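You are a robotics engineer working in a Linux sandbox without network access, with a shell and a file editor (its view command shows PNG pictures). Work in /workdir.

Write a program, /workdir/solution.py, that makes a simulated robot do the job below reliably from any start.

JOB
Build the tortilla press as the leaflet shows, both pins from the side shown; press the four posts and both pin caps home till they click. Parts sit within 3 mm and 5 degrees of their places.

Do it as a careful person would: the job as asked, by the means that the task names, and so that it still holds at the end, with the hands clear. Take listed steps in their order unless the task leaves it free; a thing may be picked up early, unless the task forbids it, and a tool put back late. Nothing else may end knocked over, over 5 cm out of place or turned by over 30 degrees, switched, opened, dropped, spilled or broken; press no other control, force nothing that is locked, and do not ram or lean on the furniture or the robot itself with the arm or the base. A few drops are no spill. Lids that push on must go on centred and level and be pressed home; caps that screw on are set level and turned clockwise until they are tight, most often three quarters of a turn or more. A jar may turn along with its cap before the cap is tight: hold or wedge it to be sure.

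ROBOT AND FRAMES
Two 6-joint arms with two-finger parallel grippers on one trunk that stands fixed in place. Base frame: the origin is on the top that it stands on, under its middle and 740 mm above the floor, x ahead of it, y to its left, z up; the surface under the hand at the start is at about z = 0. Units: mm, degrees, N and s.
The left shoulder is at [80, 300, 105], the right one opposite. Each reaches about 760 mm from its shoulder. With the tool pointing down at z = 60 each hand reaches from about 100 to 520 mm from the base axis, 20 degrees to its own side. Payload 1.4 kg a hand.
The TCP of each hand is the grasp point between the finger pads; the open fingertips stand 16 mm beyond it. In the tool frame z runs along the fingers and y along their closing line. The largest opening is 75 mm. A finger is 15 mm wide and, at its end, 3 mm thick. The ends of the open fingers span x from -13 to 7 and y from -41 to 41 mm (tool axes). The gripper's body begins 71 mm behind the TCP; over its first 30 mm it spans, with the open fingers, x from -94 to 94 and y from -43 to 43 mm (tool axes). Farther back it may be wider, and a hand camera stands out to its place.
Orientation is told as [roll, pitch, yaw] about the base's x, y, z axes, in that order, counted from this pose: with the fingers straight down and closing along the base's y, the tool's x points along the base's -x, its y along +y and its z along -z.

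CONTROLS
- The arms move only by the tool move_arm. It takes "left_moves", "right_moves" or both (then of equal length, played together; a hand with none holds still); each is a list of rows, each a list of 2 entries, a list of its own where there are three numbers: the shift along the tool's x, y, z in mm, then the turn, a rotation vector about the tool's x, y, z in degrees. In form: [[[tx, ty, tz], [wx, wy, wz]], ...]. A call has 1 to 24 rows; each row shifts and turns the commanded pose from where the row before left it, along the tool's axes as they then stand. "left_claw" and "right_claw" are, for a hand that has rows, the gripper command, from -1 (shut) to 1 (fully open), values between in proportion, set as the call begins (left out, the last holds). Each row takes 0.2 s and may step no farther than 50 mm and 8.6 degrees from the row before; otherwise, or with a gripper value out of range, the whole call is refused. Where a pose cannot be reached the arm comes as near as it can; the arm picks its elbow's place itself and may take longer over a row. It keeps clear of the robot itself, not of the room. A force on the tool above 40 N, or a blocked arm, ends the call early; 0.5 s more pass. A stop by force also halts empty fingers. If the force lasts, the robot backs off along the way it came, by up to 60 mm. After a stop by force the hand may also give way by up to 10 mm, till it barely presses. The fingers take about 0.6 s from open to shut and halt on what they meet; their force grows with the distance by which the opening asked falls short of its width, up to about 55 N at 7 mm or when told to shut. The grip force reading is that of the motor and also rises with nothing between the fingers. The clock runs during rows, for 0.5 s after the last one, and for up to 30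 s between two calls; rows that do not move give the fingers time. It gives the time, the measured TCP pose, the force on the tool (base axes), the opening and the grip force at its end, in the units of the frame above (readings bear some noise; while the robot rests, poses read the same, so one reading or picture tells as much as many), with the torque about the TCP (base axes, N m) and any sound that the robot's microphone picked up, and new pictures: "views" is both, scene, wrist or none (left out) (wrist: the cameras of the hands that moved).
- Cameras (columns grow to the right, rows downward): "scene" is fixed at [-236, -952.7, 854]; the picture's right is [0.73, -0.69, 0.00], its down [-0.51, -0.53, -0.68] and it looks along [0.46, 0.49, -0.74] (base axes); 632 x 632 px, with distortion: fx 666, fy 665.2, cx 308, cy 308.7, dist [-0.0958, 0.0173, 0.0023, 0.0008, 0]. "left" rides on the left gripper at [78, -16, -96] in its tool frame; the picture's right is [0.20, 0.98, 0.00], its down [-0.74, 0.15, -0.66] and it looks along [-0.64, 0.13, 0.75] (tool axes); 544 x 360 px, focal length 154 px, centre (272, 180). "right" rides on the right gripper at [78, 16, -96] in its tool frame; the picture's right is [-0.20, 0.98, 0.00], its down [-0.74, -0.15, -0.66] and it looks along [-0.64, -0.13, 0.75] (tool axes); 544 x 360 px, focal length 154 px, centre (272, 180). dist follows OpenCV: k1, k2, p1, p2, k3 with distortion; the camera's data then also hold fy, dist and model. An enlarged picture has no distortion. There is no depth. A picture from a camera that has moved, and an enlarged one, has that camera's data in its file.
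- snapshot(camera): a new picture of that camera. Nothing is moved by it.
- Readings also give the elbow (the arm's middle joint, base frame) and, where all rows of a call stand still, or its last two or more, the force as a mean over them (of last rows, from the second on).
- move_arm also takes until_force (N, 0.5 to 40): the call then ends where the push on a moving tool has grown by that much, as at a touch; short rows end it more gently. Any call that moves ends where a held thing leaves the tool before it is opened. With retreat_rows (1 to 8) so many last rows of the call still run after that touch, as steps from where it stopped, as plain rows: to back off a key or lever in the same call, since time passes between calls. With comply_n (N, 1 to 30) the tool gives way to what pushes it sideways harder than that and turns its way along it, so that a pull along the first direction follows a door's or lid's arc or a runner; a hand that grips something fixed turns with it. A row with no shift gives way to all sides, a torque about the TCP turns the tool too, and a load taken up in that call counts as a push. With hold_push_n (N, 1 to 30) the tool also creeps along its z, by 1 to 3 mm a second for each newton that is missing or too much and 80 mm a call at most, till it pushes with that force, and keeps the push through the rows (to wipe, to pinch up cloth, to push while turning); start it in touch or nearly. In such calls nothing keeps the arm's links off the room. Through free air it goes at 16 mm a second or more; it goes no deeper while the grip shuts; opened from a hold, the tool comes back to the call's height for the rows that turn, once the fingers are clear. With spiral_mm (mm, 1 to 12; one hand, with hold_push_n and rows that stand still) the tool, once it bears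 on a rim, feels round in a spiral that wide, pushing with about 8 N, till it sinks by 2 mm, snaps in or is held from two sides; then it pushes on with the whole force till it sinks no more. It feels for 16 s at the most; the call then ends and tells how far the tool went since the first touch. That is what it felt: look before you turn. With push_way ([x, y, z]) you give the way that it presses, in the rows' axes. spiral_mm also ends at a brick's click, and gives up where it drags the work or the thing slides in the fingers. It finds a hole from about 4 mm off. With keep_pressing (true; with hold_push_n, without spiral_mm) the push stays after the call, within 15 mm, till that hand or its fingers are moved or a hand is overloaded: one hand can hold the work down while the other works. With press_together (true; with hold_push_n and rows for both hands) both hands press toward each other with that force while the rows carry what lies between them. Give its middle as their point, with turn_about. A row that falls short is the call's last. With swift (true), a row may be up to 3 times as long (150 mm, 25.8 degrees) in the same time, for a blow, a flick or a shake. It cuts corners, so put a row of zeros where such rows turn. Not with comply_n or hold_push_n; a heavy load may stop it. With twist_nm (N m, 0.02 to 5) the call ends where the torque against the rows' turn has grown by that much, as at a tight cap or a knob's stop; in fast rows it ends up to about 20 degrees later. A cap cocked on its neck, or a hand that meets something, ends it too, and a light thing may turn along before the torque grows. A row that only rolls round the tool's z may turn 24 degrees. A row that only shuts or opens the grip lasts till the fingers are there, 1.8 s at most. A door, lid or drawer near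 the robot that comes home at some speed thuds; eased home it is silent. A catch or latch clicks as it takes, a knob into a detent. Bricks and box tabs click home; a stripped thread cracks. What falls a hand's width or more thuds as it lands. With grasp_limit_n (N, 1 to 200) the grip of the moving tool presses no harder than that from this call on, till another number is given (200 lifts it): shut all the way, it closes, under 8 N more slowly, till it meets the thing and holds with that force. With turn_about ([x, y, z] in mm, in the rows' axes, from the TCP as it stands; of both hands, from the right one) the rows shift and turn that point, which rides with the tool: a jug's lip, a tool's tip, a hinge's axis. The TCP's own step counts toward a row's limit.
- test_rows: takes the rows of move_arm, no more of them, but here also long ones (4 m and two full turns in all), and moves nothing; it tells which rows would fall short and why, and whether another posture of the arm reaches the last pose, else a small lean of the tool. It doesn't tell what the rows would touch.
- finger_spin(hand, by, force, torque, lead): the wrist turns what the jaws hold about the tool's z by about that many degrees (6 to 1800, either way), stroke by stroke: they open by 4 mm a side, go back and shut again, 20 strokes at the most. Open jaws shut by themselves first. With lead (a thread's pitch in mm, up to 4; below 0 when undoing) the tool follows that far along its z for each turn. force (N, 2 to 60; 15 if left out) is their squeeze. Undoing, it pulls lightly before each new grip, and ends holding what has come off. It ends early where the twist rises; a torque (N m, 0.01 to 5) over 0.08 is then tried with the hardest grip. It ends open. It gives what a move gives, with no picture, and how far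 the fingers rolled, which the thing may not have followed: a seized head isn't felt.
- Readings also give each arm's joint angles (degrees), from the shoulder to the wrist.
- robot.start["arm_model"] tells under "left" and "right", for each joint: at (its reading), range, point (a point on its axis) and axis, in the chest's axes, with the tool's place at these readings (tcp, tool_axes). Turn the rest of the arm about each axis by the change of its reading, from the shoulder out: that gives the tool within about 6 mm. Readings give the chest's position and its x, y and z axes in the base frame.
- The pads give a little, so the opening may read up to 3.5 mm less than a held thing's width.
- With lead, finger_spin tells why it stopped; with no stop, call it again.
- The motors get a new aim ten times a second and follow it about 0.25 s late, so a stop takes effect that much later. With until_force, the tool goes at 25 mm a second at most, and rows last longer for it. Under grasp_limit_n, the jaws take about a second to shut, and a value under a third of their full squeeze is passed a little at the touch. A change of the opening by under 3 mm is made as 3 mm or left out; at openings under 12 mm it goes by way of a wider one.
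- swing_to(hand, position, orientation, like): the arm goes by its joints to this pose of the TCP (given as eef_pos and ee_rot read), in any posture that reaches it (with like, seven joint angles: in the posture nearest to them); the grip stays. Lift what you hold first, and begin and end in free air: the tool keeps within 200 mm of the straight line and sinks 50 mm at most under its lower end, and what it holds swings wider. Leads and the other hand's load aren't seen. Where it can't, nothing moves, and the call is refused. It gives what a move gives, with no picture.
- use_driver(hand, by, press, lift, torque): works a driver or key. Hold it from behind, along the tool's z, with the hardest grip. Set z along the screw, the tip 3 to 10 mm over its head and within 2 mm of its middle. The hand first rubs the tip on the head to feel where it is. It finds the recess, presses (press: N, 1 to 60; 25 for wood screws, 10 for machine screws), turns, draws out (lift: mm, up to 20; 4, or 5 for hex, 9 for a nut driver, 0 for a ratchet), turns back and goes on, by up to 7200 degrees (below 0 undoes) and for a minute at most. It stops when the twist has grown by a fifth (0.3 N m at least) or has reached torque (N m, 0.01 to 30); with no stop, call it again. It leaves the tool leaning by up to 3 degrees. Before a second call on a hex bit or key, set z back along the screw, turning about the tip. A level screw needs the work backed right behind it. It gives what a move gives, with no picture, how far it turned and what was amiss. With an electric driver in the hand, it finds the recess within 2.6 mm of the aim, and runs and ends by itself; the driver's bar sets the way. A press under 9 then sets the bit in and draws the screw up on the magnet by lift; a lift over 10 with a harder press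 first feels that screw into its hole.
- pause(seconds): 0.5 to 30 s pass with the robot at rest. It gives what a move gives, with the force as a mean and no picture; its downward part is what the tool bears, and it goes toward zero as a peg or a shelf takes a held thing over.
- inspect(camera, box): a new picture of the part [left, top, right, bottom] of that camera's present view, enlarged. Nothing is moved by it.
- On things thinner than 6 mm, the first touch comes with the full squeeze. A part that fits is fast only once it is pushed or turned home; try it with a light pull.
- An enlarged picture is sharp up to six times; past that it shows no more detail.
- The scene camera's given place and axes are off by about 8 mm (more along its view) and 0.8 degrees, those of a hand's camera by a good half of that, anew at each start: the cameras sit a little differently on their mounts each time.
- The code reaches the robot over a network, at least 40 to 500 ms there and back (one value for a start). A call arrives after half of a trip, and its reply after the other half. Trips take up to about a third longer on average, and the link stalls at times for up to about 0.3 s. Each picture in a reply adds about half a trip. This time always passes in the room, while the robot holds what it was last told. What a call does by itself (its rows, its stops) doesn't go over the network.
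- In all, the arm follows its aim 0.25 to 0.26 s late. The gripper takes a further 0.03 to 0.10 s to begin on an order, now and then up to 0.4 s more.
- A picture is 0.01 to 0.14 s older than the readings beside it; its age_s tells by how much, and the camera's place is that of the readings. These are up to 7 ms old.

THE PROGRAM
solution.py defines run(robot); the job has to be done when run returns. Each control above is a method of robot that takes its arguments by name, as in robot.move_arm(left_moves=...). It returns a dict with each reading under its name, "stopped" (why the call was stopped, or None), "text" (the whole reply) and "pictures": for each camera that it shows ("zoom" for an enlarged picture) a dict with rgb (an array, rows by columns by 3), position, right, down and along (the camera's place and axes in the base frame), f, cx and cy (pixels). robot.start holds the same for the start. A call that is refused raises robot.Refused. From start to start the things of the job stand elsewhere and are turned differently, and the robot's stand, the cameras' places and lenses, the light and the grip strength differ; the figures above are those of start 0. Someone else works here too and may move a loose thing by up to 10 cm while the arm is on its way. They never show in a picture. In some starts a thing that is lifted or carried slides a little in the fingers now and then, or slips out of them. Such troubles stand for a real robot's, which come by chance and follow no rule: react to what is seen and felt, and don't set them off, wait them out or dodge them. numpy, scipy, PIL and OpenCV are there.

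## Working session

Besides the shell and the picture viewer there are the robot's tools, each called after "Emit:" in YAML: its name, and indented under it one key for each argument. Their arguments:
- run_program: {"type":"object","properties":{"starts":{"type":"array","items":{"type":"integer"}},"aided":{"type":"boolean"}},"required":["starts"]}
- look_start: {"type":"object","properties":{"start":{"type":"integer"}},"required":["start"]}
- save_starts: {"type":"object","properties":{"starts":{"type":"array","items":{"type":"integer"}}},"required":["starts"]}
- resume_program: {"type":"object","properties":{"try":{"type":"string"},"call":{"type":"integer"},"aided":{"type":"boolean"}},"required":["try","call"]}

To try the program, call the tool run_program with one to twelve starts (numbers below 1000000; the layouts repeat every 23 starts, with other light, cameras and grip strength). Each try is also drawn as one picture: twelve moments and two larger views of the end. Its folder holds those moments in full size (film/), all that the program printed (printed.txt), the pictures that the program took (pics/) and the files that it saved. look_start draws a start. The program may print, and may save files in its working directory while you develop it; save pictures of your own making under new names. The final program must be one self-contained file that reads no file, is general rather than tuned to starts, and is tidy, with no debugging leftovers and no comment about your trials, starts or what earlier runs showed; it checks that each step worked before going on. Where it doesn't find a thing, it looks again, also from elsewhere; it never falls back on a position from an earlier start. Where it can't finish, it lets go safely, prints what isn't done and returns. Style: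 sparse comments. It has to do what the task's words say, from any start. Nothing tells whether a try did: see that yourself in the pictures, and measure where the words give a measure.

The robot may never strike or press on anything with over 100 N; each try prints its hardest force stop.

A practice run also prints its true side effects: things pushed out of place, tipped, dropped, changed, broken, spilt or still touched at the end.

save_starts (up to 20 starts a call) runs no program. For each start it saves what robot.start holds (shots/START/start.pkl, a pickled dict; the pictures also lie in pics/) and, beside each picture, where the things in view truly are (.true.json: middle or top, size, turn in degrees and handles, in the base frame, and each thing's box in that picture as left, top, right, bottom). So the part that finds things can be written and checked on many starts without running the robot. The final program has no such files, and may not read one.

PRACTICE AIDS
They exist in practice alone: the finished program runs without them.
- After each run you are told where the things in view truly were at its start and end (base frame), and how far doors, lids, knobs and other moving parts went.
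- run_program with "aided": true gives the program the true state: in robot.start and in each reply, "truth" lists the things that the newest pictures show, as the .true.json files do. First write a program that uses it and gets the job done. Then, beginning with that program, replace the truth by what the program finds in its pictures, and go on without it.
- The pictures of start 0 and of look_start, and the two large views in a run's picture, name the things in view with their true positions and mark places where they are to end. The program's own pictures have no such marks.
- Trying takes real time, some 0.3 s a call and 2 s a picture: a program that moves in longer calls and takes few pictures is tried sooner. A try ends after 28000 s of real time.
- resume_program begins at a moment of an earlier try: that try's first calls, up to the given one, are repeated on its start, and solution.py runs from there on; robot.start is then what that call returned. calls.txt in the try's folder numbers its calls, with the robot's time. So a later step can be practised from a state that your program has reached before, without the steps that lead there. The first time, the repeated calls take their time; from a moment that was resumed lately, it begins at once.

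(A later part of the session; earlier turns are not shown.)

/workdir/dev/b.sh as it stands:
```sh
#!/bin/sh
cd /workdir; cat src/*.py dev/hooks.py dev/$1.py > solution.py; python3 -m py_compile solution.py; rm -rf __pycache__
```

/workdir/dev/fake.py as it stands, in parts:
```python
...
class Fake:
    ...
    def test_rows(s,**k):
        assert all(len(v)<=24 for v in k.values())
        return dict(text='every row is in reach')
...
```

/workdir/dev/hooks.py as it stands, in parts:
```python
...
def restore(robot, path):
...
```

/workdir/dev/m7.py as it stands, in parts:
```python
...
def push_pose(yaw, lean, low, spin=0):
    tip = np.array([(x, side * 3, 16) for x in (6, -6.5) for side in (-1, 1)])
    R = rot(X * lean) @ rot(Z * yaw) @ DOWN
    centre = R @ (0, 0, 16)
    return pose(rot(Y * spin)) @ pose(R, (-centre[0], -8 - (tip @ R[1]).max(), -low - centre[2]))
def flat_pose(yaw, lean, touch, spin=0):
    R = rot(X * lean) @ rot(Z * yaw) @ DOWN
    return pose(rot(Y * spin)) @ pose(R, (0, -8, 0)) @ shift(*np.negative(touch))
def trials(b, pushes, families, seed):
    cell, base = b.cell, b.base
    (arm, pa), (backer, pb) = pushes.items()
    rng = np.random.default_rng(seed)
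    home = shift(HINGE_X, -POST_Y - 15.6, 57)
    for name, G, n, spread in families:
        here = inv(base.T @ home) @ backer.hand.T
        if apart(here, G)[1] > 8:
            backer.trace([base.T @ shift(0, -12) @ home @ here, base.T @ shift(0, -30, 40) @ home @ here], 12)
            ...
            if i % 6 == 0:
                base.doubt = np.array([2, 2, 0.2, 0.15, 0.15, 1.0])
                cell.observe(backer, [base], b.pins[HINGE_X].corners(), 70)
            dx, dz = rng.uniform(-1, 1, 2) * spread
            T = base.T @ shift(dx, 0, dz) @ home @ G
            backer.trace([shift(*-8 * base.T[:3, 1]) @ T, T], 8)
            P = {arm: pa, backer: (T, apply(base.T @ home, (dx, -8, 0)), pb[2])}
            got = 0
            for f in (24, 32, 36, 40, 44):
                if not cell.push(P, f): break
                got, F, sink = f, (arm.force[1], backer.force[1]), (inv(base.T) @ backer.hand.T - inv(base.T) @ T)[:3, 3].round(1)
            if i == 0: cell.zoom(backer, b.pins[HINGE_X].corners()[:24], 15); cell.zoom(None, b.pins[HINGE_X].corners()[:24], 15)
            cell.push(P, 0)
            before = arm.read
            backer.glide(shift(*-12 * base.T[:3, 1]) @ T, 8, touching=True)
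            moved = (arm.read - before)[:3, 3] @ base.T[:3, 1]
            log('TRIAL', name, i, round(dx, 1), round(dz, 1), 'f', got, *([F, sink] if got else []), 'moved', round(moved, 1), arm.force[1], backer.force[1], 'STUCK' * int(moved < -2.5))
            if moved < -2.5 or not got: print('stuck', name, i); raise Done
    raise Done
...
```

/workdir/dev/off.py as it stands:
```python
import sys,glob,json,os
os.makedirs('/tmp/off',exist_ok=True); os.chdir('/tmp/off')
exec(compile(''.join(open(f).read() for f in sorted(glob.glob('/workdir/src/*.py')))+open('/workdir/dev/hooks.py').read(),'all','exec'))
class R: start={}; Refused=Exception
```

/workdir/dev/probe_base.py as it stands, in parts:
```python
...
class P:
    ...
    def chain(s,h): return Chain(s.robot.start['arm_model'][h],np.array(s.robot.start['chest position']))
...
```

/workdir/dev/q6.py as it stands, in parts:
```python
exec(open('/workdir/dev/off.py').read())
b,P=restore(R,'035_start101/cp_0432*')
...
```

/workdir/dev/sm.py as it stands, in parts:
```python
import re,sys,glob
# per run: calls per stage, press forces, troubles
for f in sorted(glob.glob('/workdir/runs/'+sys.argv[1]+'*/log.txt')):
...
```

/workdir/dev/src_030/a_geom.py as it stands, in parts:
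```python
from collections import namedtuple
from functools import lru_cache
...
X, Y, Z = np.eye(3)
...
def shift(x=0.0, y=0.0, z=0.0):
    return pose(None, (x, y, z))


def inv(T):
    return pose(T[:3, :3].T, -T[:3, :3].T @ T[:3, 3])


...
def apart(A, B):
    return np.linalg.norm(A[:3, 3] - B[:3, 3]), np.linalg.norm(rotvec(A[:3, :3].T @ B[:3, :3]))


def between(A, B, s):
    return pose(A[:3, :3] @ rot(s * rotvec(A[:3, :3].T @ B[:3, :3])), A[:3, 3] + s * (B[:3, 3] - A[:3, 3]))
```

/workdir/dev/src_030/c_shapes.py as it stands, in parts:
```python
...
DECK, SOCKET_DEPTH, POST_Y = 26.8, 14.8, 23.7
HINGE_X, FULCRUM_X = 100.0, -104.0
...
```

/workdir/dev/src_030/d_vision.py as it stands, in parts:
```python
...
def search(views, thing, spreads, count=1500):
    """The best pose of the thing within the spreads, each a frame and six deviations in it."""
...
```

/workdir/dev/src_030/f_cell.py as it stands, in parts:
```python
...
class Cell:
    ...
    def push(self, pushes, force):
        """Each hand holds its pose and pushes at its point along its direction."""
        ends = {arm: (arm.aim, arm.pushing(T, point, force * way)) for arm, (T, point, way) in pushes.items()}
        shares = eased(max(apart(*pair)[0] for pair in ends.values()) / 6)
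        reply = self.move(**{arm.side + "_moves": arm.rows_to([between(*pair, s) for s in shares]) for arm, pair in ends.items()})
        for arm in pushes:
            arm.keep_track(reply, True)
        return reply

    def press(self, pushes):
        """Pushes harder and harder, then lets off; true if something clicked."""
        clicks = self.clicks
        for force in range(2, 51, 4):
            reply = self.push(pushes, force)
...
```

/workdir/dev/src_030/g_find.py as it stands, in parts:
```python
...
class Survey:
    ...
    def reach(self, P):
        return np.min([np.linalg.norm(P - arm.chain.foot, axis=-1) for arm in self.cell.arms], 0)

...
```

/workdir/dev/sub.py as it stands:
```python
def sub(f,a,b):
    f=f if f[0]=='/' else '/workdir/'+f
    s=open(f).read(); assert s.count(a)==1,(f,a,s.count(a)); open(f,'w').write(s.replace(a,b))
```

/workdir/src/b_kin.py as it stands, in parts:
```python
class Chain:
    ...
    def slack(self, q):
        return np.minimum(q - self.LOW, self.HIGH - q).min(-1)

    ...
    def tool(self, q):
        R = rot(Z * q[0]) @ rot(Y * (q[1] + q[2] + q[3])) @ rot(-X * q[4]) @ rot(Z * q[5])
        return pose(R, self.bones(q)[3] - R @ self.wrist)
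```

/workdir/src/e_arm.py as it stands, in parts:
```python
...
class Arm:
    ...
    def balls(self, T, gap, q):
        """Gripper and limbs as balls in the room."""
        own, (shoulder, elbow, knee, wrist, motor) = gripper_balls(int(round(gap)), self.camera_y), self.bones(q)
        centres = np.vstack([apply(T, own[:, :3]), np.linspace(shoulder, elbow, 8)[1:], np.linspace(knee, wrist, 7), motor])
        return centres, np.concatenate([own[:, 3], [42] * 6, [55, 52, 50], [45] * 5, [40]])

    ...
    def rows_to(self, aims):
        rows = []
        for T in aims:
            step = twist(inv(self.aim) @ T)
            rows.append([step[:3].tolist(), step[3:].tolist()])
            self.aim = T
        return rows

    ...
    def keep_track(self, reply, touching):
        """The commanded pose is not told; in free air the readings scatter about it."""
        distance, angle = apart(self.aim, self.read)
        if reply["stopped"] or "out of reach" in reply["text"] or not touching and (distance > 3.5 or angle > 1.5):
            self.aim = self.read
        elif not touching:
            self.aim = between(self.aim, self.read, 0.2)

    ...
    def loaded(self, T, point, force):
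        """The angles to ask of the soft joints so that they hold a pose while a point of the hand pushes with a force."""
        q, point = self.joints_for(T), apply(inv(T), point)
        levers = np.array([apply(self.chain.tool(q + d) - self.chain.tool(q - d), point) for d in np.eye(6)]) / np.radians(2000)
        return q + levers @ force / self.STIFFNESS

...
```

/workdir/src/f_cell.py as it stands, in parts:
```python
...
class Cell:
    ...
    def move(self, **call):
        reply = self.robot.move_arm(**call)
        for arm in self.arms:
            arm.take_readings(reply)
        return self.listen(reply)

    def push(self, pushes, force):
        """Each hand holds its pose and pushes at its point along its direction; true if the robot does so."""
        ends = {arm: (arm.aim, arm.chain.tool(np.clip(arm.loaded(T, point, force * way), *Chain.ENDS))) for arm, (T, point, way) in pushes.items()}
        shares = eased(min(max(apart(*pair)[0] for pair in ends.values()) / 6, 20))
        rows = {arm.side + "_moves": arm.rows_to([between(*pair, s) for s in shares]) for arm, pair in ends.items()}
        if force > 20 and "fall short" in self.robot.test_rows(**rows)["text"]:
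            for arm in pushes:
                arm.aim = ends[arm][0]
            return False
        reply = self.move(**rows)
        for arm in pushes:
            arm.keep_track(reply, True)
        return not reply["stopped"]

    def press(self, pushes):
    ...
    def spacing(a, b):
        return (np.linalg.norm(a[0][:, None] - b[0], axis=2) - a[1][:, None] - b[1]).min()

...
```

Emit:
resume_program:
  try: "030_start101"
  call: 380

```text
start 101: the program crashed; ended at 598 s after 57 calls; force stops 0; side effects: tp cap0 is still touched; picture: runs/036_start101/film.png
truly, at the start (base frame, mm): press base middle [343.0, -10.0, 14.0], turned -89.0 degrees; press lid middle [265.0, 243.0, 21.0], turned 6.0 degrees; press lever middle [436.0, 264.0, 25.0], turned 5.0 degrees; hinge pin middle [156.0, -362.0, 22.0], turned -4.0 degrees; hinge pin middle [211.0, -365.0, 22.0], turned -4.0 degrees; short post middle [446.0, -213.0, 8.0], turned -118.0 degrees; short post middle [122.0, -121.0, 8.0], turned 44.0 degrees; tall post middle [154.0, 17.0, 8.0], turned 124.0 degrees; tall post middle [410.0, -145.0, 42.0], turned 145.0 degrees; pin cap middle [266.0, -330.0, 17.0], turned 176.0 degrees; pin cap middle [262.0, -390.0, 17.0], turned 176.0 degrees; cactus jelly jar middle [320.0, 395.0, 41.0], turned -90.0 degrees; post rack middle [255.0, -195.0, 10.0], turned -90.0 degrees; cactus jelly jar middle [210.0, 395.0, 41.0], turned -90.0 degrees; pin board middle [211.0, -361.0, 11.0], turned -94.0 degrees; gift crate middle [347.0, 565.0, 20.0], turned -90.0 degrees
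truly, at the end (base frame, mm): press base middle [343.0, -10.0, 14.0], turned -89.0 degrees; press lid middle [355.0, -10.0, 48.0], turned -90.0 degrees; press lever middle [436.0, 264.0, 25.0], turned 5.0 degrees; hinge pin middle [156.0, -362.0, 22.0], turned -4.0 degrees; hinge pin middle [443.0, -12.0, 56.0], turned -180.0 degrees; short post middle [443.0, 15.0, 42.0], turned -90.0 degrees; short post middle [443.0, -33.0, 42.0], turned -90.0 degrees; tall post middle [239.0, -35.0, 54.0], turned -89.0 degrees; tall post middle [239.0, 12.0, 54.0], turned -89.0 degrees; pin cap middle [444.0, 59.0, 54.0], turned -172.0 degrees; pin cap middle [262.0, -390.0, 17.0], turned 176.0 degrees; tortilla press leaflet middle [601.0, -54.0, 133.0], turned -93.0 degrees; post rack middle [255.0, -195.0, 10.0], turned -90.0 degrees; cactus jelly jar middle [320.0, 395.0, 41.0], turned -90.0 degrees; pin board middle [211.0, -361.0, 11.0], turned -94.0 degrees; cactus jelly jar middle [210.0, 395.0, 41.0], turned -90.0 degrees
Traceback (most recent call last):
  File "solution.py", line 2543, in run
    try: b.fit_cap(name)
         ~~~~~~~~~^^^^^^
  File "solution.py", line 2256, in fit_cap
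    if cell.press({arm: (at(0), apply(base.T @ seat, 0 * Y), -way), backer: (backing_at(0), apply(base.T @ home, (0, -8, -2.5)), way)}):
       ~~~~~~~~~~^^^^^^^^^^^^^^^^^^^^^^^^^^^^^^^^^^^^^^^^^^^^^^^^^^^^^^^^^^^^^^^^^^^^^^^^^^^^^^^^^^^^^^^^^^^^^^^^^^^^^^^^^^^^^^^^^^^^^^
  File "solution.py", line 2541, in press
    trials(b, pushes, FAMILIES(), 1)
    ~~~~~~^^^^^^^^^^^^^^^^^^^^^^^^^^
  File "solution.py", line 2514, in trials
    cell.travel(backer, base.T @ shift(0, -30, 40) @ home @ G, 0)
    ~~~~~~~~~~~^^^^^^^^^^^^^^^^^^^^^^^^^^^^^^^^^^^^^^^^^^^^^^^^^^
  File "solution.py", line 1129, in travel
    raise Trouble(f"the {arm.side} hand cannot reach its aim")
<run_path>.Trouble: the right hand cannot reach its aim
```

```bash
cd /workdir && cat > dev/q7.py <<'EOF'
exec(open('/workdir/dev/off.py').read())
exec(open('/workdir/dev/m7.py').read().split('def trials')[0])
b,P=restore(R,'036_start101/cp_0432*')
cell,base=b.cell,b.base
(arm,pa),(backer,pb)=P.items()
home = base.T@shift(HINGE_X, -POST_Y - 15.6, 57)
G=inv(home)@pb[0]; print(G.round(2))
for yaw in range(0,360,15):
    for spin in range(-45,46,5):
        if apart(G,push_pose(yaw,10,2.5,spin))[1]<3: print('is',yaw,spin)
def rep(name,G):
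    T=home@G; out=[]
    for f in (0,36,42):
        qa=arm.loaded(pa[0],pa[1],f*pa[2]); qb=backer.loaded(T,pb[1],f*pb[2])
        A=arm.balls(arm.chain.tool(qa),17,qa); B=backer.balls(backer.chain.tool(qb),0,qb)
        big=lambda X:(X[0][X[1]>0],X[1][X[1]>0])
        out.append(f"sl {backer.chain.slack(qb):.0f} sp {cell.spacing(A,B):.0f}/{cell.spacing(big(A),big(B)):.0f}")
    room=cell.room(backer,T,0,[b.pins[HINGE_X]])
    print(name,*out,'room %.1f %.1f'%(room[:24].min(),room[24:].min()),sep=' | ')
rep('used',G)
for spin in (-30,-15,0,15,30):
    for yaw in (0,180): rep(f'A {yaw} {spin}',flat_pose(yaw,9,(-3,(4.8 if yaw==0 else -4.8),4),spin))
    for yaw in (90,270): rep(f'B {yaw} {spin}',flat_pose(yaw,41.7,(-15.4,0,6),spin))
EOF
python3 dev/q7.py
```

```text
Traceback (most recent call last):
  File "/workdir/dev/q7.py", line 3, in <module>
    b,P=restore(R,'036_start101/cp_0432*')
        ~~~~~~~^^^^^^^^^^^^^^^^^^^^^^^^^^^
  File "all", line 2474, in restore
IndexError: list index out of range
```

```bash
cd /workdir && ls runs/036_start101/*.pkl; sed -i "s/036_start101\/cp_0432\*/036_start101\/cp_*press*/" dev/q7.py; python3 dev/q7.py
```

```text
runs/036_start101/cp_0434_press.pkl
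[[ -0.87   0.47   0.17  -2.3 ]
 [  0.49   0.85   0.17 -16.29]
 [ -0.06   0.23  -0.97  13.06]
 [  0.     0.     0.     1.  ]]
is 330 -10
used | sl 24 sp 35/38 | sl 38 sp -16/-16 | sl 40 sp -20/-20 | room 5.0 2.3
A 0 -30 | sl 53 sp 38/51 | sl 58 sp -30/-30 | sl 54 sp -33/-33 | room 3.9 1.7
A 180 -30 | sl -29 sp 57/66 | sl -35 sp -8/-8 | sl -36 sp -22/-22 | room 3.7 0.4
B 90 -30 | sl 46 sp 47/63 | sl 25 sp -5/7 | sl 22 sp -8/-1 | room 4.8 2.7
B 270 -30 | sl 7 sp 41/49 | sl 7 sp 3/26 | sl 7 sp 3/26 | room -3.7 1.2
A 0 -15 | sl 30 sp 42/55 | sl 46 sp -24/-18 | sl 46 sp -30/-30 | room 2.9 2.4
A 180 -15 | sl -28 sp 53/56 | sl -34 sp -15/-15 | sl -35 sp -17/-14 | room 2.8 2.5
B 90 -15 | sl 40 sp 44/63 | sl 20 sp -9/-1 | sl 16 sp -12/-10 | room 4.1 2.6
B 270 -15 | sl 6 sp 44/51 | sl 6 sp 3/14 | sl 6 sp -1/12 | room -3.7 1.2
A 0 0 | sl 3 sp 43/56 | sl 17 sp -13/-13 | sl 17 sp -18/-18 | room 2.0 1.8
A 180 0 | sl -30 sp 47/58 | sl -36 sp -25/-19 | sl -37 sp -24/-20 | room 3.7 2.5
B 90 0 | sl 34 sp 43/60 | sl 14 sp -9/-4 | sl 10 sp -19/-10 | room 4.1 2.5
B 270 0 | sl 5 sp 46/52 | sl 5 sp -6/4 | sl 5 sp -11/-1 | room -3.7 1.5
A 0 15 | sl -29 sp 61/74 | sl -25 sp -8/1 | sl -25 sp -9/-9 | room 1.8 -4.5
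A 180 15 | sl -33 sp 38/51 | sl -39 sp -28/-15 | sl -40 sp -27/-21 | room 3.4 0.2
B 90 15 | sl 14 sp 40/58 | sl 9 sp -9/2 | sl 5 sp -9/-7 | room 2.5 2.1
B 270 15 | sl 6 sp 49/55 | sl 6 sp 1/19 | sl 6 sp 3/19 | room -3.7 1.2
A 0 30 | sl -49 sp 80/91 | sl -44 sp -12/32 | sl -44 sp -14/27 | room 2.2 -5.5
A 180 30 | sl -41 sp 44/55 | sl -44 sp -25/-10 | sl -45 sp -23/-18 | room 2.1 -4.3
B 90 30 | sl -24 sp 40/59 | sl -15 sp 2/5 | sl -14 sp -4/-0 | room -0.0 -1.0
B 270 30 | sl -4 sp 64/70 | sl 1 sp 5/56 | sl 2 sp 6/54 | room -3.7 -1.1
```

```bash
cd /workdir && sed -i '$d' dev/m7.py && cat >> dev/m7.py <<'EOF'
def FAMILIES(): return [('A', flat_pose(0,9,(-3,4.8,4),-8), 18, 3), ('B', flat_pose(90,41.7,(-15.4,0,6),-25), 24, 2.5), ('old', push_pose(330, 10, 2.5, -10), 48, 3)]
EOF
sh dev/b.sh m7
```

```text
(no output)
```

Emit:
resume_program:
  try: "030_start101"
  call: 380

```text
start 101: the program ran to its end; ended at 726 s after 152 calls; force stops 0; side effects: tp cap0 is still touched; tp pin1 is still touched; picture: runs/037_start101/film.png
truly, at the start (base frame, mm): press base middle [343.0, -10.0, 14.0], turned -89.0 degrees; press lid middle [265.0, 243.0, 21.0], turned 6.0 degrees; press lever middle [436.0, 264.0, 25.0], turned 5.0 degrees; hinge pin middle [156.0, -362.0, 22.0], turned -4.0 degrees; hinge pin middle [211.0, -365.0, 22.0], turned -4.0 degrees; short post middle [446.0, -213.0, 8.0], turned -118.0 degrees; short post middle [122.0, -121.0, 8.0], turned 44.0 degrees; tall post middle [154.0, 17.0, 8.0], turned 124.0 degrees; tall post middle [410.0, -145.0, 42.0], turned 145.0 degrees; pin cap middle [266.0, -330.0, 17.0], turned 176.0 degrees; pin cap middle [262.0, -390.0, 17.0], turned 176.0 degrees; cactus jelly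 jar middle [320.0, 395.0, 41.0], turned -90.0 degrees; post rack middle [255.0, -195.0, 10.0], turned -90.0 degrees; cactus jelly jar middle [210.0, 395.0, 41.0], turned -90.0 degrees; pin board middle [211.0, -361.0, 11.0], turned -94.0 degrees; gift crate middle [347.0, 565.0, 20.0], turned -90.0 degrees
truly, at the end (base frame, mm): press base middle [343.0, -9.0, 14.0], turned -89.0 degrees; press lid middle [355.0, -9.0, 48.0], turned -89.0 degrees; press lever middle [436.0, 264.0, 25.0], turned 5.0 degrees; hinge pin middle [156.0, -362.0, 22.0], turned -4.0 degrees; hinge pin middle [443.0, -10.0, 57.0], turned -174.0 degrees; short post middle [442.0, 16.0, 42.0], turned -89.0 degrees; short post middle [443.0, -31.0, 42.0], turned -89.0 degrees; tall post middle [239.0, -35.0, 54.0], turned -89.0 degrees; tall post middle [238.0, 13.0, 54.0], turned -89.0 degrees; pin cap middle [443.0, 34.0, 58.0], turned -176.0 degrees; pin cap middle [262.0, -390.0, 17.0], turned 176.0 degrees; tortilla press leaflet middle [601.0, -54.0, 133.0], turned -93.0 degrees; post rack middle [255.0, -195.0, 10.0], turned -90.0 degrees; cactus jelly jar middle [320.0, 395.0, 41.0], turned -90.0 degrees; pin board middle [211.0, -361.0, 11.0], turned -94.0 degrees; cactus jelly jar middle [210.0, 395.0, 41.0], turned -90.0 degrees
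stuck A 11
```

```bash
cd /workdir; grep -h "TRIAL" runs/037*/log.txt | cut -c1-160; grep -h "   test" runs/037*/log.txt | cut -c7-250 | sort | uniq -c | sort -rn | head -5
```

```text
[450] TRIAL A 0 0.1 2.7 f 32 (np.float64(27.0), np.float64(-30.6)) [-1.2  9.9  2.6] moved -0.5 1.6 2.9 
[459] TRIAL A 1 -2.1 2.7 f 32 (np.float64(29.3), np.float64(-31.7)) [-0.2 10.7  0.9] moved 0.0 1.5 1.7 
[468] TRIAL A 2 -1.1 -0.5 f 32 (np.float64(28.0), np.float64(-28.1)) [-0.5 10.6  3.1] moved -0.1 1.5 4.7 
[477] TRIAL A 3 2.0 -0.5 f 32 (np.float64(29.1), np.float64(-25.2)) [ 1.4 11.4  3.5] moved -0.3 2.5 2.9 
[483] TRIAL A 4 0.3 -2.8 f 24 (np.float64(20.5), np.float64(-23.0)) [0.9 9.4 2.7] moved 0.0 3.3 2.6 
[492] TRIAL A 5 1.5 0.2 f 32 (np.float64(29.4), np.float64(-25.1)) [ 2.1 11.9  4.6] moved -0.1 4.3 3.9 
[502] TRIAL A 6 -1.0 1.7 f 32 (np.float64(28.5), np.float64(-28.2)) [ 2.3 11.6  3.4] moved -0.0 3.3 4.6 
[508] TRIAL A 7 -1.2 -0.3 f 24 (np.float64(21.5), np.float64(-22.4)) [0.3 9.7 3.1] moved -0.1 3.1 3.7 
[514] TRIAL A 8 -2.2 -0.6 f 24 (np.float64(23.4), np.float64(-25.2)) [1.6 9.4 3.7] moved -0.0 2.5 4.0 
[520] TRIAL A 9 -1.8 -1.4 f 24 (np.float64(21.6), np.float64(-19.4)) [0.5 9.3 3.8] moved 0.0 3.7 2.3 
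[528] TRIAL A 10 1.5 -1.3 f 32 (np.float64(27.8), np.float64(-23.4)) [ 1.6 11.   3.6] moved -0.1 23.9 -17.3 
[532] TRIAL A 11 -0.1 2.9 f 0 moved -0.1 24.0 -16.8 
     11    test ('l', 14) ('r', 14) every row is in reach
      7    test ('l', 6) ('r', 6) every row is in reach
      6    test ('l', 4) ('r', 4) every row is in reach
      4    test ('l', 6) ('r', 6) d would fall short: row 5 (row 5: the arm would meet the other arm; short by 3.0 mm and 1.0 degrees; another posture of the arm reaches the last pose)
      1    test ('l', 18) ('r', 18)  mm and 1.0 degrees; no clear posture reaches the last pose from here; it does with the tool turned by [-4.0, -1.0, 15.0] degrees about the base axes)
```

```bash
cd /workdir && awk -F'[][]' '$2>=521 && $2<=532' runs/037*/log.txt | cut -c1-330
```

```text
[521]    mv r 5 t 713.1 [446.9, -62.3, 58.7] F [-4.5, -6.7, 0.1] gap 0.0   ['stops so far: 6']
[522]    test ('l', 14) ('r', 14) every row is in reach
[523]    mv l 14 t 716.8 [438.8, 38.3, 67.8] F [-1.5, 23.9, -2.8] gap 16.8   ['stops so far: 6']
[523]    mv r 14 t 716.8 [446.3, -56.0, 59.8] F [5.9, -19.2, 5.9] gap 0.0   ['stops so far: 6']
[524]    test ('l', 6) ('r', 6) every row is in reach
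[525]    mv l 6 t 718.5 [437.9, 37.3, 68.0] F [-2.0, 27.8, 0.1] gap 16.8   ['left hand out of reach, approached as far as the arm can: row 4 (row 4: the arm would meet the other arm; short by 3.0 mm and 1.0 degrees)', 'stops so far: 6']
[525]    mv r 6 t 718.5 [445.9, -54.1, 60.2] F [6.0, -23.4, 5.3] gap 0.0   ['left hand out of reach, approached as far as the arm can: row 4 (row 4: the arm would meet the other arm; short by 3.0 mm and 1.0 degrees)', 'stops so far: 6']
[526]    test ('l', 18) ('r', 18)  mm and 1.0 degrees; no clear posture reaches the last pose from here; it does with the tool turned by [-4.0, -1.0, 15.0] degrees about the base axes)
[527]    mv l 4 t 720.2 [439.2, 38.5, 68.3] F [-6.3, 24.8, -3.7] gap 16.8   ['stops so far: 6']
[527]    mv r 4 t 720.2 [445.7, -54.7, 60.2] F [-6.4, -28.5, -1.3] gap 0.0   ['stops so far: 6']
[528]    mv r 4 t 721.7 [446.2, -56.4, 58.8] F [6.5, -17.3, 10.8] gap 0.0   ['stops so far: 6']
[528] TRIAL A 10 1.5 -1.3 f 32 (np.float64(27.8), np.float64(-23.4)) [ 1.6 11.   3.6] moved -0.1 23.9 -17.3 
[529]    mv r 5 t 723.4 [445.8, -54.9, 60.8] F [-6.7, -28.5, -4.9] gap 0.0   ['stops so far: 6']
[530]    test ('l', 14) ('r', 14)  mm and 1.0 degrees; no clear posture reaches the last pose from here; it does with the tool turned by [-3.0, -3.0, 14.0] degrees about the base axes)
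[531]    mv l 1 t 724.5 [439.2, 38.3, 69.0] F [-4.7, 24.8, -1.6] gap 16.8   ['stops so far: 6']
[531]    mv r 1 t 724.5 [445.8, -54.8, 60.8] F [-5.7, -28.0, -3.8] gap 0.0   ['stops so far: 6']
[532]    mv r 4 t 726.1 [446.4, -56.8, 59.4] F [5.1, -16.8, 3.6] gap 0.0   ['stops so far: 6']
[532] TRIAL A 11 -0.1 2.9 f 0 moved -0.1 24.0 -16.8 
```

```bash
cd /workdir && cat > /tmp/e2.py <<'EOF'
exec(open('/workdir/dev/sub.py').read())
sub('src/f_cell.py','''        rows = {arm.side + "_moves": arm.rows_to([between(*pair, s) for s in shares]) for arm, pair in ends.items()}
        if force > 20 and "fall short" in self.robot.test_rows(**rows)["text"]:
            for arm in pushes:
                arm.aim = ends[arm][0]
            return False
        reply = self.move(**rows)
        for arm in pushes:
            arm.keep_track(reply, True)
        return not reply["stopped"]
''','''        reply = self.move(**{arm.side + "_moves": arm.rows_to([between(*pair, s) for s in shares]) for arm, pair in ends.items()})
        last = re.search(r"out of reach.*?row (\\d+)", reply["text"])
        for arm, pair in ends.items():
            if reply["stopped"]:
                arm.aim = arm.read
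            elif last:
                arm.aim = between(*pair, np.append(0, shares)[int(last[1]) - 1:][:2].mean())
        return not (reply["stopped"] or last)
''')
sub('src/a_geom.py','''from collections import namedtuple''','''import re
from collections import namedtuple''')
sub('dev/m7.py','''for f in (24, 32, 36, 40, 44):''','''for f in (28, 36, 42):''')
sub('dev/m7.py',"('A', flat_pose(0,9,(-3,4.8,4),-8), 18, 3), ('B', flat_pose(90,41.7,(-15.4,0,6),-25), 24, 2.5)","('B', flat_pose(90,41.7,(-15.4,0,6),-25), 30, 2.5)")
sub('dev/m7.py',"(arm.force[1], backer.force[1]), (inv","np.array((arm.force[1], backer.force[1])), (inv")
EOF
python3 /tmp/e2.py; sh dev/b.sh m7; ls runs/037_start101/pics | tail -12
```

```text
475_zoom.json
475_zoom.png
476_zoom.json
476_zoom.png
482_zoom.json
482_zoom.png
491_zoom.json
491_zoom.png
492_zoom.json
492_zoom.png
538_zoom.json
538_zoom.png
```

Emit:
resume_program:
  try: "030_start101"
  call: 380

```text
start 101: the program crashed; ended at 1043 s after 248 calls; force stops 8, the hardest at 41 N; side effects: tp cap0 is still touched; picture: runs/038_start101/film.png
truly, at the start (base frame, mm): press base middle [343.0, -10.0, 14.0], turned -89.0 degrees; press lid middle [265.0, 243.0, 21.0], turned 6.0 degrees; press lever middle [436.0, 264.0, 25.0], turned 5.0 degrees; hinge pin middle [156.0, -362.0, 22.0], turned -4.0 degrees; hinge pin middle [211.0, -365.0, 22.0], turned -4.0 degrees; short post middle [446.0, -213.0, 8.0], turned -118.0 degrees; short post middle [122.0, -121.0, 8.0], turned 44.0 degrees; tall post middle [154.0, 17.0, 8.0], turned 124.0 degrees; tall post middle [410.0, -145.0, 42.0], turned 145.0 degrees; pin cap middle [266.0, -330.0, 17.0], turned 176.0 degrees; pin cap middle [262.0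, -390.0, 17.0], turned 176.0 degrees; cactus jelly jar middle [320.0, 395.0, 41.0], turned -90.0 degrees; post rack middle [255.0, -195.0, 10.0], turned -90.0 degrees; cactus jelly jar middle [210.0, 395.0, 41.0], turned -90.0 degrees; pin board middle [211.0, -361.0, 11.0], turned -94.0 degrees; gift crate middle [347.0, 565.0, 20.0], turned -90.0 degrees
truly, at the end (base frame, mm): press base middle [331.0, 23.0, 14.0], turned -76.0 degrees; press lid middle [342.0, 26.0, 48.0], turned -76.0 degrees; press lever middle [436.0, 264.0, 25.0], turned 5.0 degrees; hinge pin middle [156.0, -362.0, 22.0], turned -4.0 degrees; hinge pin middle [428.0, 45.0, 56.0], turned -166.0 degrees; short post middle [422.0, 70.0, 42.0], turned -76.0 degrees; short post middle [433.0, 24.0, 42.0], turned -76.0 degrees; tall post middle [235.0, -25.0, 54.0], turned -76.0 degrees; tall post middle [224.0, 21.0, 54.0], turned -76.0 degrees; pin cap middle [262.0, -390.0, 17.0], turned 176.0 degrees; tortilla press leaflet middle [601.0, -54.0, 133.0], turned -93.0 degrees; post rack middle [255.0, -195.0, 10.0], turned -90.0 degrees; cactus jelly jar middle [320.0, 395.0, 41.0], turned -90.0 degrees; cactus jelly jar middle [210.0, 395.0, 41.0], turned -90.0 degrees; pin board middle [211.0, -361.0, 11.0], turned -94.0 degrees; gift crate middle [347.0, 565.0, 20.0], turned -90.0 degrees
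Traceback (most recent call last):
  File "solution.py", line 2543, in run
    try: b.fit_cap(name)
         ~~~~~~~~~^^^^^^
  File "solution.py", line 2256, in fit_cap
    if cell.press({arm: (at(0), apply(base.T @ seat, 0 * Y), -way), backer: (backing_at(0), apply(base.T @ home, (0, -8, -2.5)), way)}):
       ~~~~~~~~~~^^^^^^^^^^^^^^^^^^^^^^^^^^^^^^^^^^^^^^^^^^^^^^^^^^^^^^^^^^^^^^^^^^^^^^^^^^^^^^^^^^^^^^^^^^^^^^^^^^^^^^^^^^^^^^^^^^^^^^
  File "solution.py", line 2541, in press
    trials(b, pushes, FAMILIES(), 1)
    ~~~~~~^^^^^^^^^^^^^^^^^^^^^^^^^^
  File "solution.py", line 2514, in trials
    cell.travel(backer, base.T @ shift(0, -30, 40) @ home @ G, 0)
    ~~~~~~~~~~~^^^^^^^^^^^^^^^^^^^^^^^^^^^^^^^^^^^^^^^^^^^^^^^^^^
  File "solution.py", line 1137, in travel
    raise Trouble(f"the {arm.side} hand was stopped on its way")
<run_path>.Trouble: the right hand was stopped on its way
```

```bash
cd /workdir; grep -h "TRIAL" runs/038*/log.txt | cut -c1-160
```

```text
[445] TRIAL B 0 0.1 2.3 f 42 [ 34.4 -34.6] [-3.1 11.2  4.6] moved 0.0 0.4 2.1 
[451] TRIAL B 1 -1.8 2.2 f 42 [ 34.  -31.6] [-4.3 11.4  3.8] moved -0.0 -0.1 1.3 
[457] TRIAL B 2 -0.9 -0.4 f 42 [ 31.6 -33.8] [-4.4 11.5  4.5] moved -0.0 1.9 0.6 
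[463] TRIAL B 3 1.6 -0.5 f 42 [ 36.7 -34.7] [-4.  11.8  4.4] moved -0.1 0.6 1.9 
[469] TRIAL B 4 0.2 -2.4 f 42 [ 31.7 -33.9] [-4.  11.2  4.2] moved -0.1 0.9 0.4 
[475] TRIAL B 5 1.3 0.2 f 42 [ 32.1 -34.2] [-2.8 11.4  5. ] moved -0.0 1.7 1.9 
[482] TRIAL B 6 -0.9 1.4 f 42 [ 36.4 -34.1] [-5.3 11.3  3. ] moved 0.0 0.0 1.5 
[488] TRIAL B 7 -1.0 -0.2 f 42 [ 34.9 -34.4] [-3.8 10.9  2.8] moved 0.0 -0.2 1.1 
[494] TRIAL B 8 -1.8 -0.5 f 42 [ 35.6 -34.6] [-3.9 11.1  4.4] moved -0.1 2.1 2.3 
[500] TRIAL B 9 -1.5 -1.2 f 42 [ 34.6 -35.4] [-3.5 11.6  4.5] moved -0.1 1.4 -0.9 
[506] TRIAL B 10 1.3 -1.1 f 42 [ 35.2 -32.4] [-2.3 10.7  4.5] moved -0.1 -0.4 1.5 
[512] TRIAL B 11 -0.1 2.4 f 42 [ 34.6 -34.8] [-1.4 11.   5.5] moved -0.0 -0.1 1.7 
[519] TRIAL B 12 2.3 1.1 f 42 [ 33.1 -34.2] [-2.7 11.9  5.1] moved 0.0 0.1 1.5 
[525] TRIAL B 13 0.2 -1.1 f 42 [ 32.7 -32.7] [-3.3 11.4  4.7] moved 0.0 2.4 2.1 
[531] TRIAL B 14 -1.7 2.3 f 42 [ 31.7 -35.4] [-2.  11.   5.7] moved 0.0 2.1 2.2 
[537] TRIAL B 15 0.1 -1.9 f 36 [ 26.8 -31.8] [-3.1  9.4  3.6] moved -0.2 1.1 1.0 
[543] TRIAL B 16 0.6 1.4 f 36 [ 34.2 -29.8] [-3.1 11.8  6.3] moved -0.1 3.7 0.8 
[549] TRIAL B 17 0.6 2.1 f 36 [ 32.7 -33.2] [-1.  15.3 12.2] moved 0.0 3.7 2.2 
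[556] TRIAL B 18 -2.3 0.1 f 36 [ 33.  -33.6] [ 1.2 11.7  8.4] moved -0.1 4.5 1.7 
[562] TRIAL B 19 -0.2 -2.2 f 36 [ 38.7 -33.3] [-1.9 12.9  9.1] moved -0.5 5.7 2.0 
[568] TRIAL B 20 0.7 1.8 f 36 [ 34.9 -30.3] [-0.3 13.7 10.5] moved -0.1 3.3 1.5 
[574] TRIAL B 21 0.5 -1.2 f 36 [ 30.2 -31.5] [-0.2 14.2 10.6] moved -0.1 4.9 1.6 
[580] TRIAL B 22 1.7 0.0 f 36 [ 35.4 -30.4] [-0.4 14.8 11.9] moved 0.0 5.5 1.9 
[586] TRIAL B 23 0.1 1.3 f 36 [ 29.8 -31.2] [-0.2 12.9  9. ] moved -0.1 3.6 1.6 
[593] TRIAL B 24 -1.8 1.6 f 42 [ 33.  -33.3] [ 2.1 22.9 18.8] moved 0.0 3.2 2.5 
[599] TRIAL B 25 0.9 1.4 f 42 [ 33.5 -31.6] [ 2.6 24.  19.6] moved -1.6 -2.6 5.6 
[605] TRIAL B 26 -1.5 1.5 f 42 [ 32.1 -32.7] [ 4.1 22.7 19.1] moved -0.0 1.4 2.5 
[611] TRIAL B 27 -1.5 -2.1 f 42 [ 33.6 -33.9] [ 2.2 22.8 18. ] moved -0.1 1.0 3.0 
[617] TRIAL B 28 1.8 1.8 f 42 [ 36.6 -30.9] [-0.1 21.8 15.5] moved 0.1 -9.7 1.2 
[623] TRIAL B 29 1.9 -0.1 f 42 [ 9.6 -2.7] [ 0.4 11.6 10.5] moved 0.1 -8.2 2.0 
```

```bash
cd /workdir && awk -F'[][]' '$2>=532 && $2<=556' runs/038*/log.txt | cut -c1-260 | sed 's/ \[.stops so far.*//'; ls runs/038_start101/pics | sed -n 1,2p;  ls runs/038_start101/pics | grep png | tail -12 | tr '\n' ' '
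```

```text
[532]    mv r 5 t 830.9 [437.9, -79.5, 39.3] F [-4.7, -5.2, 1.1] gap 0.0   
[533]    mv l 14 t 834.6 [427.7, 32.0, 67.6] F [2.0, 21.2, 5.3] gap 16.8   
[533]    mv r 14 t 834.6 [434.9, -73.3, 41.6] F [-4.4, -22.7, 0.8] gap 0.0   
[534]    mv l 6 t 836.5 [426.9, 30.4, 68.1] F [1.8, 26.8, 6.5] gap 16.8   
[534]    mv r 6 t 836.5 [434.8, -71.1, 42.6] F [-6.1, -31.8, -2.5] gap 0.0   
[535]    mv l 5 t 838.4 [427.4, 38.8, 65.9] F [-0.7, 3.3, 3.1] gap 16.8  stopped in row 5 (left hand): the force on the tool passed its limit at 40 N (the readings are from after the stop); the commanded pose is now the measured one
[535]    mv r 5 t 838.4 [433.9, -78.3, 38.0] F [0.3, -2.1, -0.8] gap 0.0  stopped in row 5 (left hand): the force on the tool passed its limit at 40 N (the readings are from after the stop); the commanded pose is now the measured one
[536]    mv l 5 t 840.1 [430.8, 41.6, 65.7] F [1.1, 2.5, 2.3] gap 16.8  
[536]    mv r 5 t 840.1 [435.1, -77.1, 38.9] F [2.4, -1.4, 1.1] gap 0.0  
[537]    mv r 4 t 841.6 [437.9, -83.4, 41.6] F [2.3, 1.0, -0.5] gap 0.0  
[537] TRIAL B 15 0.1 -1.9 f 36 [ 26.8 -31.8] [-3.1  9.4  3.6] moved -0.2 1.1 1.0 
[538]    mv r 5 t 843.3 [438.3, -76.7, 45.9] F [-4.5, -6.8, 0.9] gap 0.0  
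[539]    mv l 14 t 846.8 [426.8, 33.4, 68.7] F [-0.8, 24.8, 1.0] gap 16.8  
[539]    mv r 14 t 846.8 [436.1, -70.4, 47.9] F [-5.9, -26.7, -2.0] gap 0.0  
[540]    mv l 6 t 848.7 [426.4, 31.6, 69.6] F [-12.3, 34.2, -4.0] gap 16.8  
[540]    mv r 6 t 848.7 [435.8, -68.6, 48.3] F [-4.3, -29.8, -1.0] gap 0.0  
[541]    mv l 5 t 850.6 [427.3, 40.9, 65.9] F [2.8, 2.6, 2.5] gap 16.8  stopped in row 5 (left hand): the force on the tool passed its limit at 40 N (the readings are from after the stop); the commanded pose is now the measured one
[541]    mv r 5 t 850.6 [432.9, -80.4, 39.6] F [-0.6, -1.1, -2.0] gap 0.0  stopped in row 5 (left hand): the force on the tool passed its limit at 40 N (the readings are from after the stop); the commanded pose is now the measured one
[542]    mv l 5 t 852.3 [430.6, 42.0, 66.0] F [-6.7, 3.7, -1.1] gap 16.8  
[542]    mv r 5 t 852.3 [434.1, -75.4, 44.0] F [-6.7, -4.1, -1.1] gap 0.0  
[543]    mv r 4 t 853.8 [439.3, -79.6, 49.6] F [4.1, 0.8, -0.8] gap 0.0  
[543] TRIAL B 16 0.6 1.4 f 36 [ 34.2 -29.8] [-3.1 11.8  6.3] moved -0.1 3.7 0.8 
[544]    mv r 5 t 855.5 [440.8, -73.7, 51.1] F [-2.3, -4.6, 1.0] gap 0.0  
[545]    mv l 14 t 859.0 [427.4, 35.5, 68.5] F [-8.6, 27.7, -3.2] gap 16.8  
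[545]    mv r 14 t 859.0 [438.8, -66.8, 54.0] F [-1.9, -27.7, 0.3] gap 0.0  
[546]    mv l 6 t 860.9 [426.4, 33.2, 69.2] F [-2.4, 32.7, -2.5] gap 16.8  
[546]    mv r 6 t 860.9 [438.4, -65.0, 54.7] F [-2.5, -33.2, -0.1] gap 0.0  
[547]    mv l 5 t 862.4 [426.7, 43.6, 65.6] F [2.3, 2.6, 3.4] gap 16.8  stopped in row 5 (left hand): the force on the tool passed its limit at 40 N (the readings are from after the stop); the commanded pose is now the measured one
[547]    mv r 5 t 862.4 [436.3, -75.2, 46.8] F [-1.7, -1.2, -1.2] gap 0.0  stopped in row 5 (left hand): the force on the tool passed its limit at 40 N (the readings are from after the stop); the commanded pose is now the measured one
[548]    mv l 5 t 864.1 [430.0, 43.8, 66.0] F [-1.5, 2.1, -0.1] gap 16.8  
[548]    mv r 5 t 864.1 [441.2, -72.2, 50.2] F [-3.2, -2.7, 0.7] gap 0.0  
[549]    mv r 4 t 865.6 [442.1, -80.4, 50.2] F [2.4, 2.2, -0.3] gap 0.0  
[549] TRIAL B 17 0.6 2.1 f 36 [ 32.7 -33.2] [-1.  15.3 12.2] moved 0.0 3.7 2.2 
[550] obs r ['0.91 0.92 0.92 base'] base: [-3.5  2.   1.   0.1 -0.   1.3]
[551]    mv r 6 t 868.0 [438.4, -72.1, 47.0] F [-3.7, -4.0, -0.2] gap 0.0  
[552]    mv l 14 t 871.6 [427.8, 36.6, 68.2] F [-7.0, 27.7, -1.4] gap 16.8  
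[552]    mv r 14 t 871.6 [436.3, -66.1, 49.4] F [-6.1, -26.8, -4.5] gap 0.0  
[553]    mv l 6 t 873.5 [426.7, 33.9, 69.1] F [-3.9, 33.0, -0.1] gap 16.8  
[553]    mv r 6 t 873.5 [435.8, -65.0, 49.9] F [-5.0, -33.6, -3.6] gap 0.0  
[554]    mv l 5 t 875.3 [426.2, 44.8, 65.7] F [2.6, 3.1, 2.8] gap 16.8  stopped in row 5 (right hand): the arm was blocked (hand on something outside); the commanded pose is now the measured one
[554]    mv r 5 t 875.3 [434.2, -77.4, 41.4] F [1.4, -0.3, -1.3] gap 0.0  stopped in row 5 (right hand): the arm was blocked (hand on something outside); the commanded pose is now the measured one
[555]    mv l 5 t 877.0 [429.9, 43.8, 65.8] F [-8.4, 5.5, -0.5] gap 16.8  
[555]    mv r 5 t 877.0 [435.1, -72.2, 45.0] F [2.5, 0.2, -1.6] gap 0.0  
[556]    mv r 4 t 878.5 [435.9, -77.2, 49.4] F [3.1, 1.7, -0.4] gap 0.0  
[556] TRIAL B 18 -2.3 0.1 f 36 [ 33.  -33.6] [ 1.2 11.7  8.4] moved -0.1 4.5 1.7 
427_zoom.json
427_zoom.png
467_zoom.png 470_zoom.png 471_zoom.png 473_zoom.png 474_zoom.png 480_zoom.png 486_zoom.png 487_zoom.png 522_zoom.png 561_zoom.png 600_zoom.png 639_zoom.png 
```

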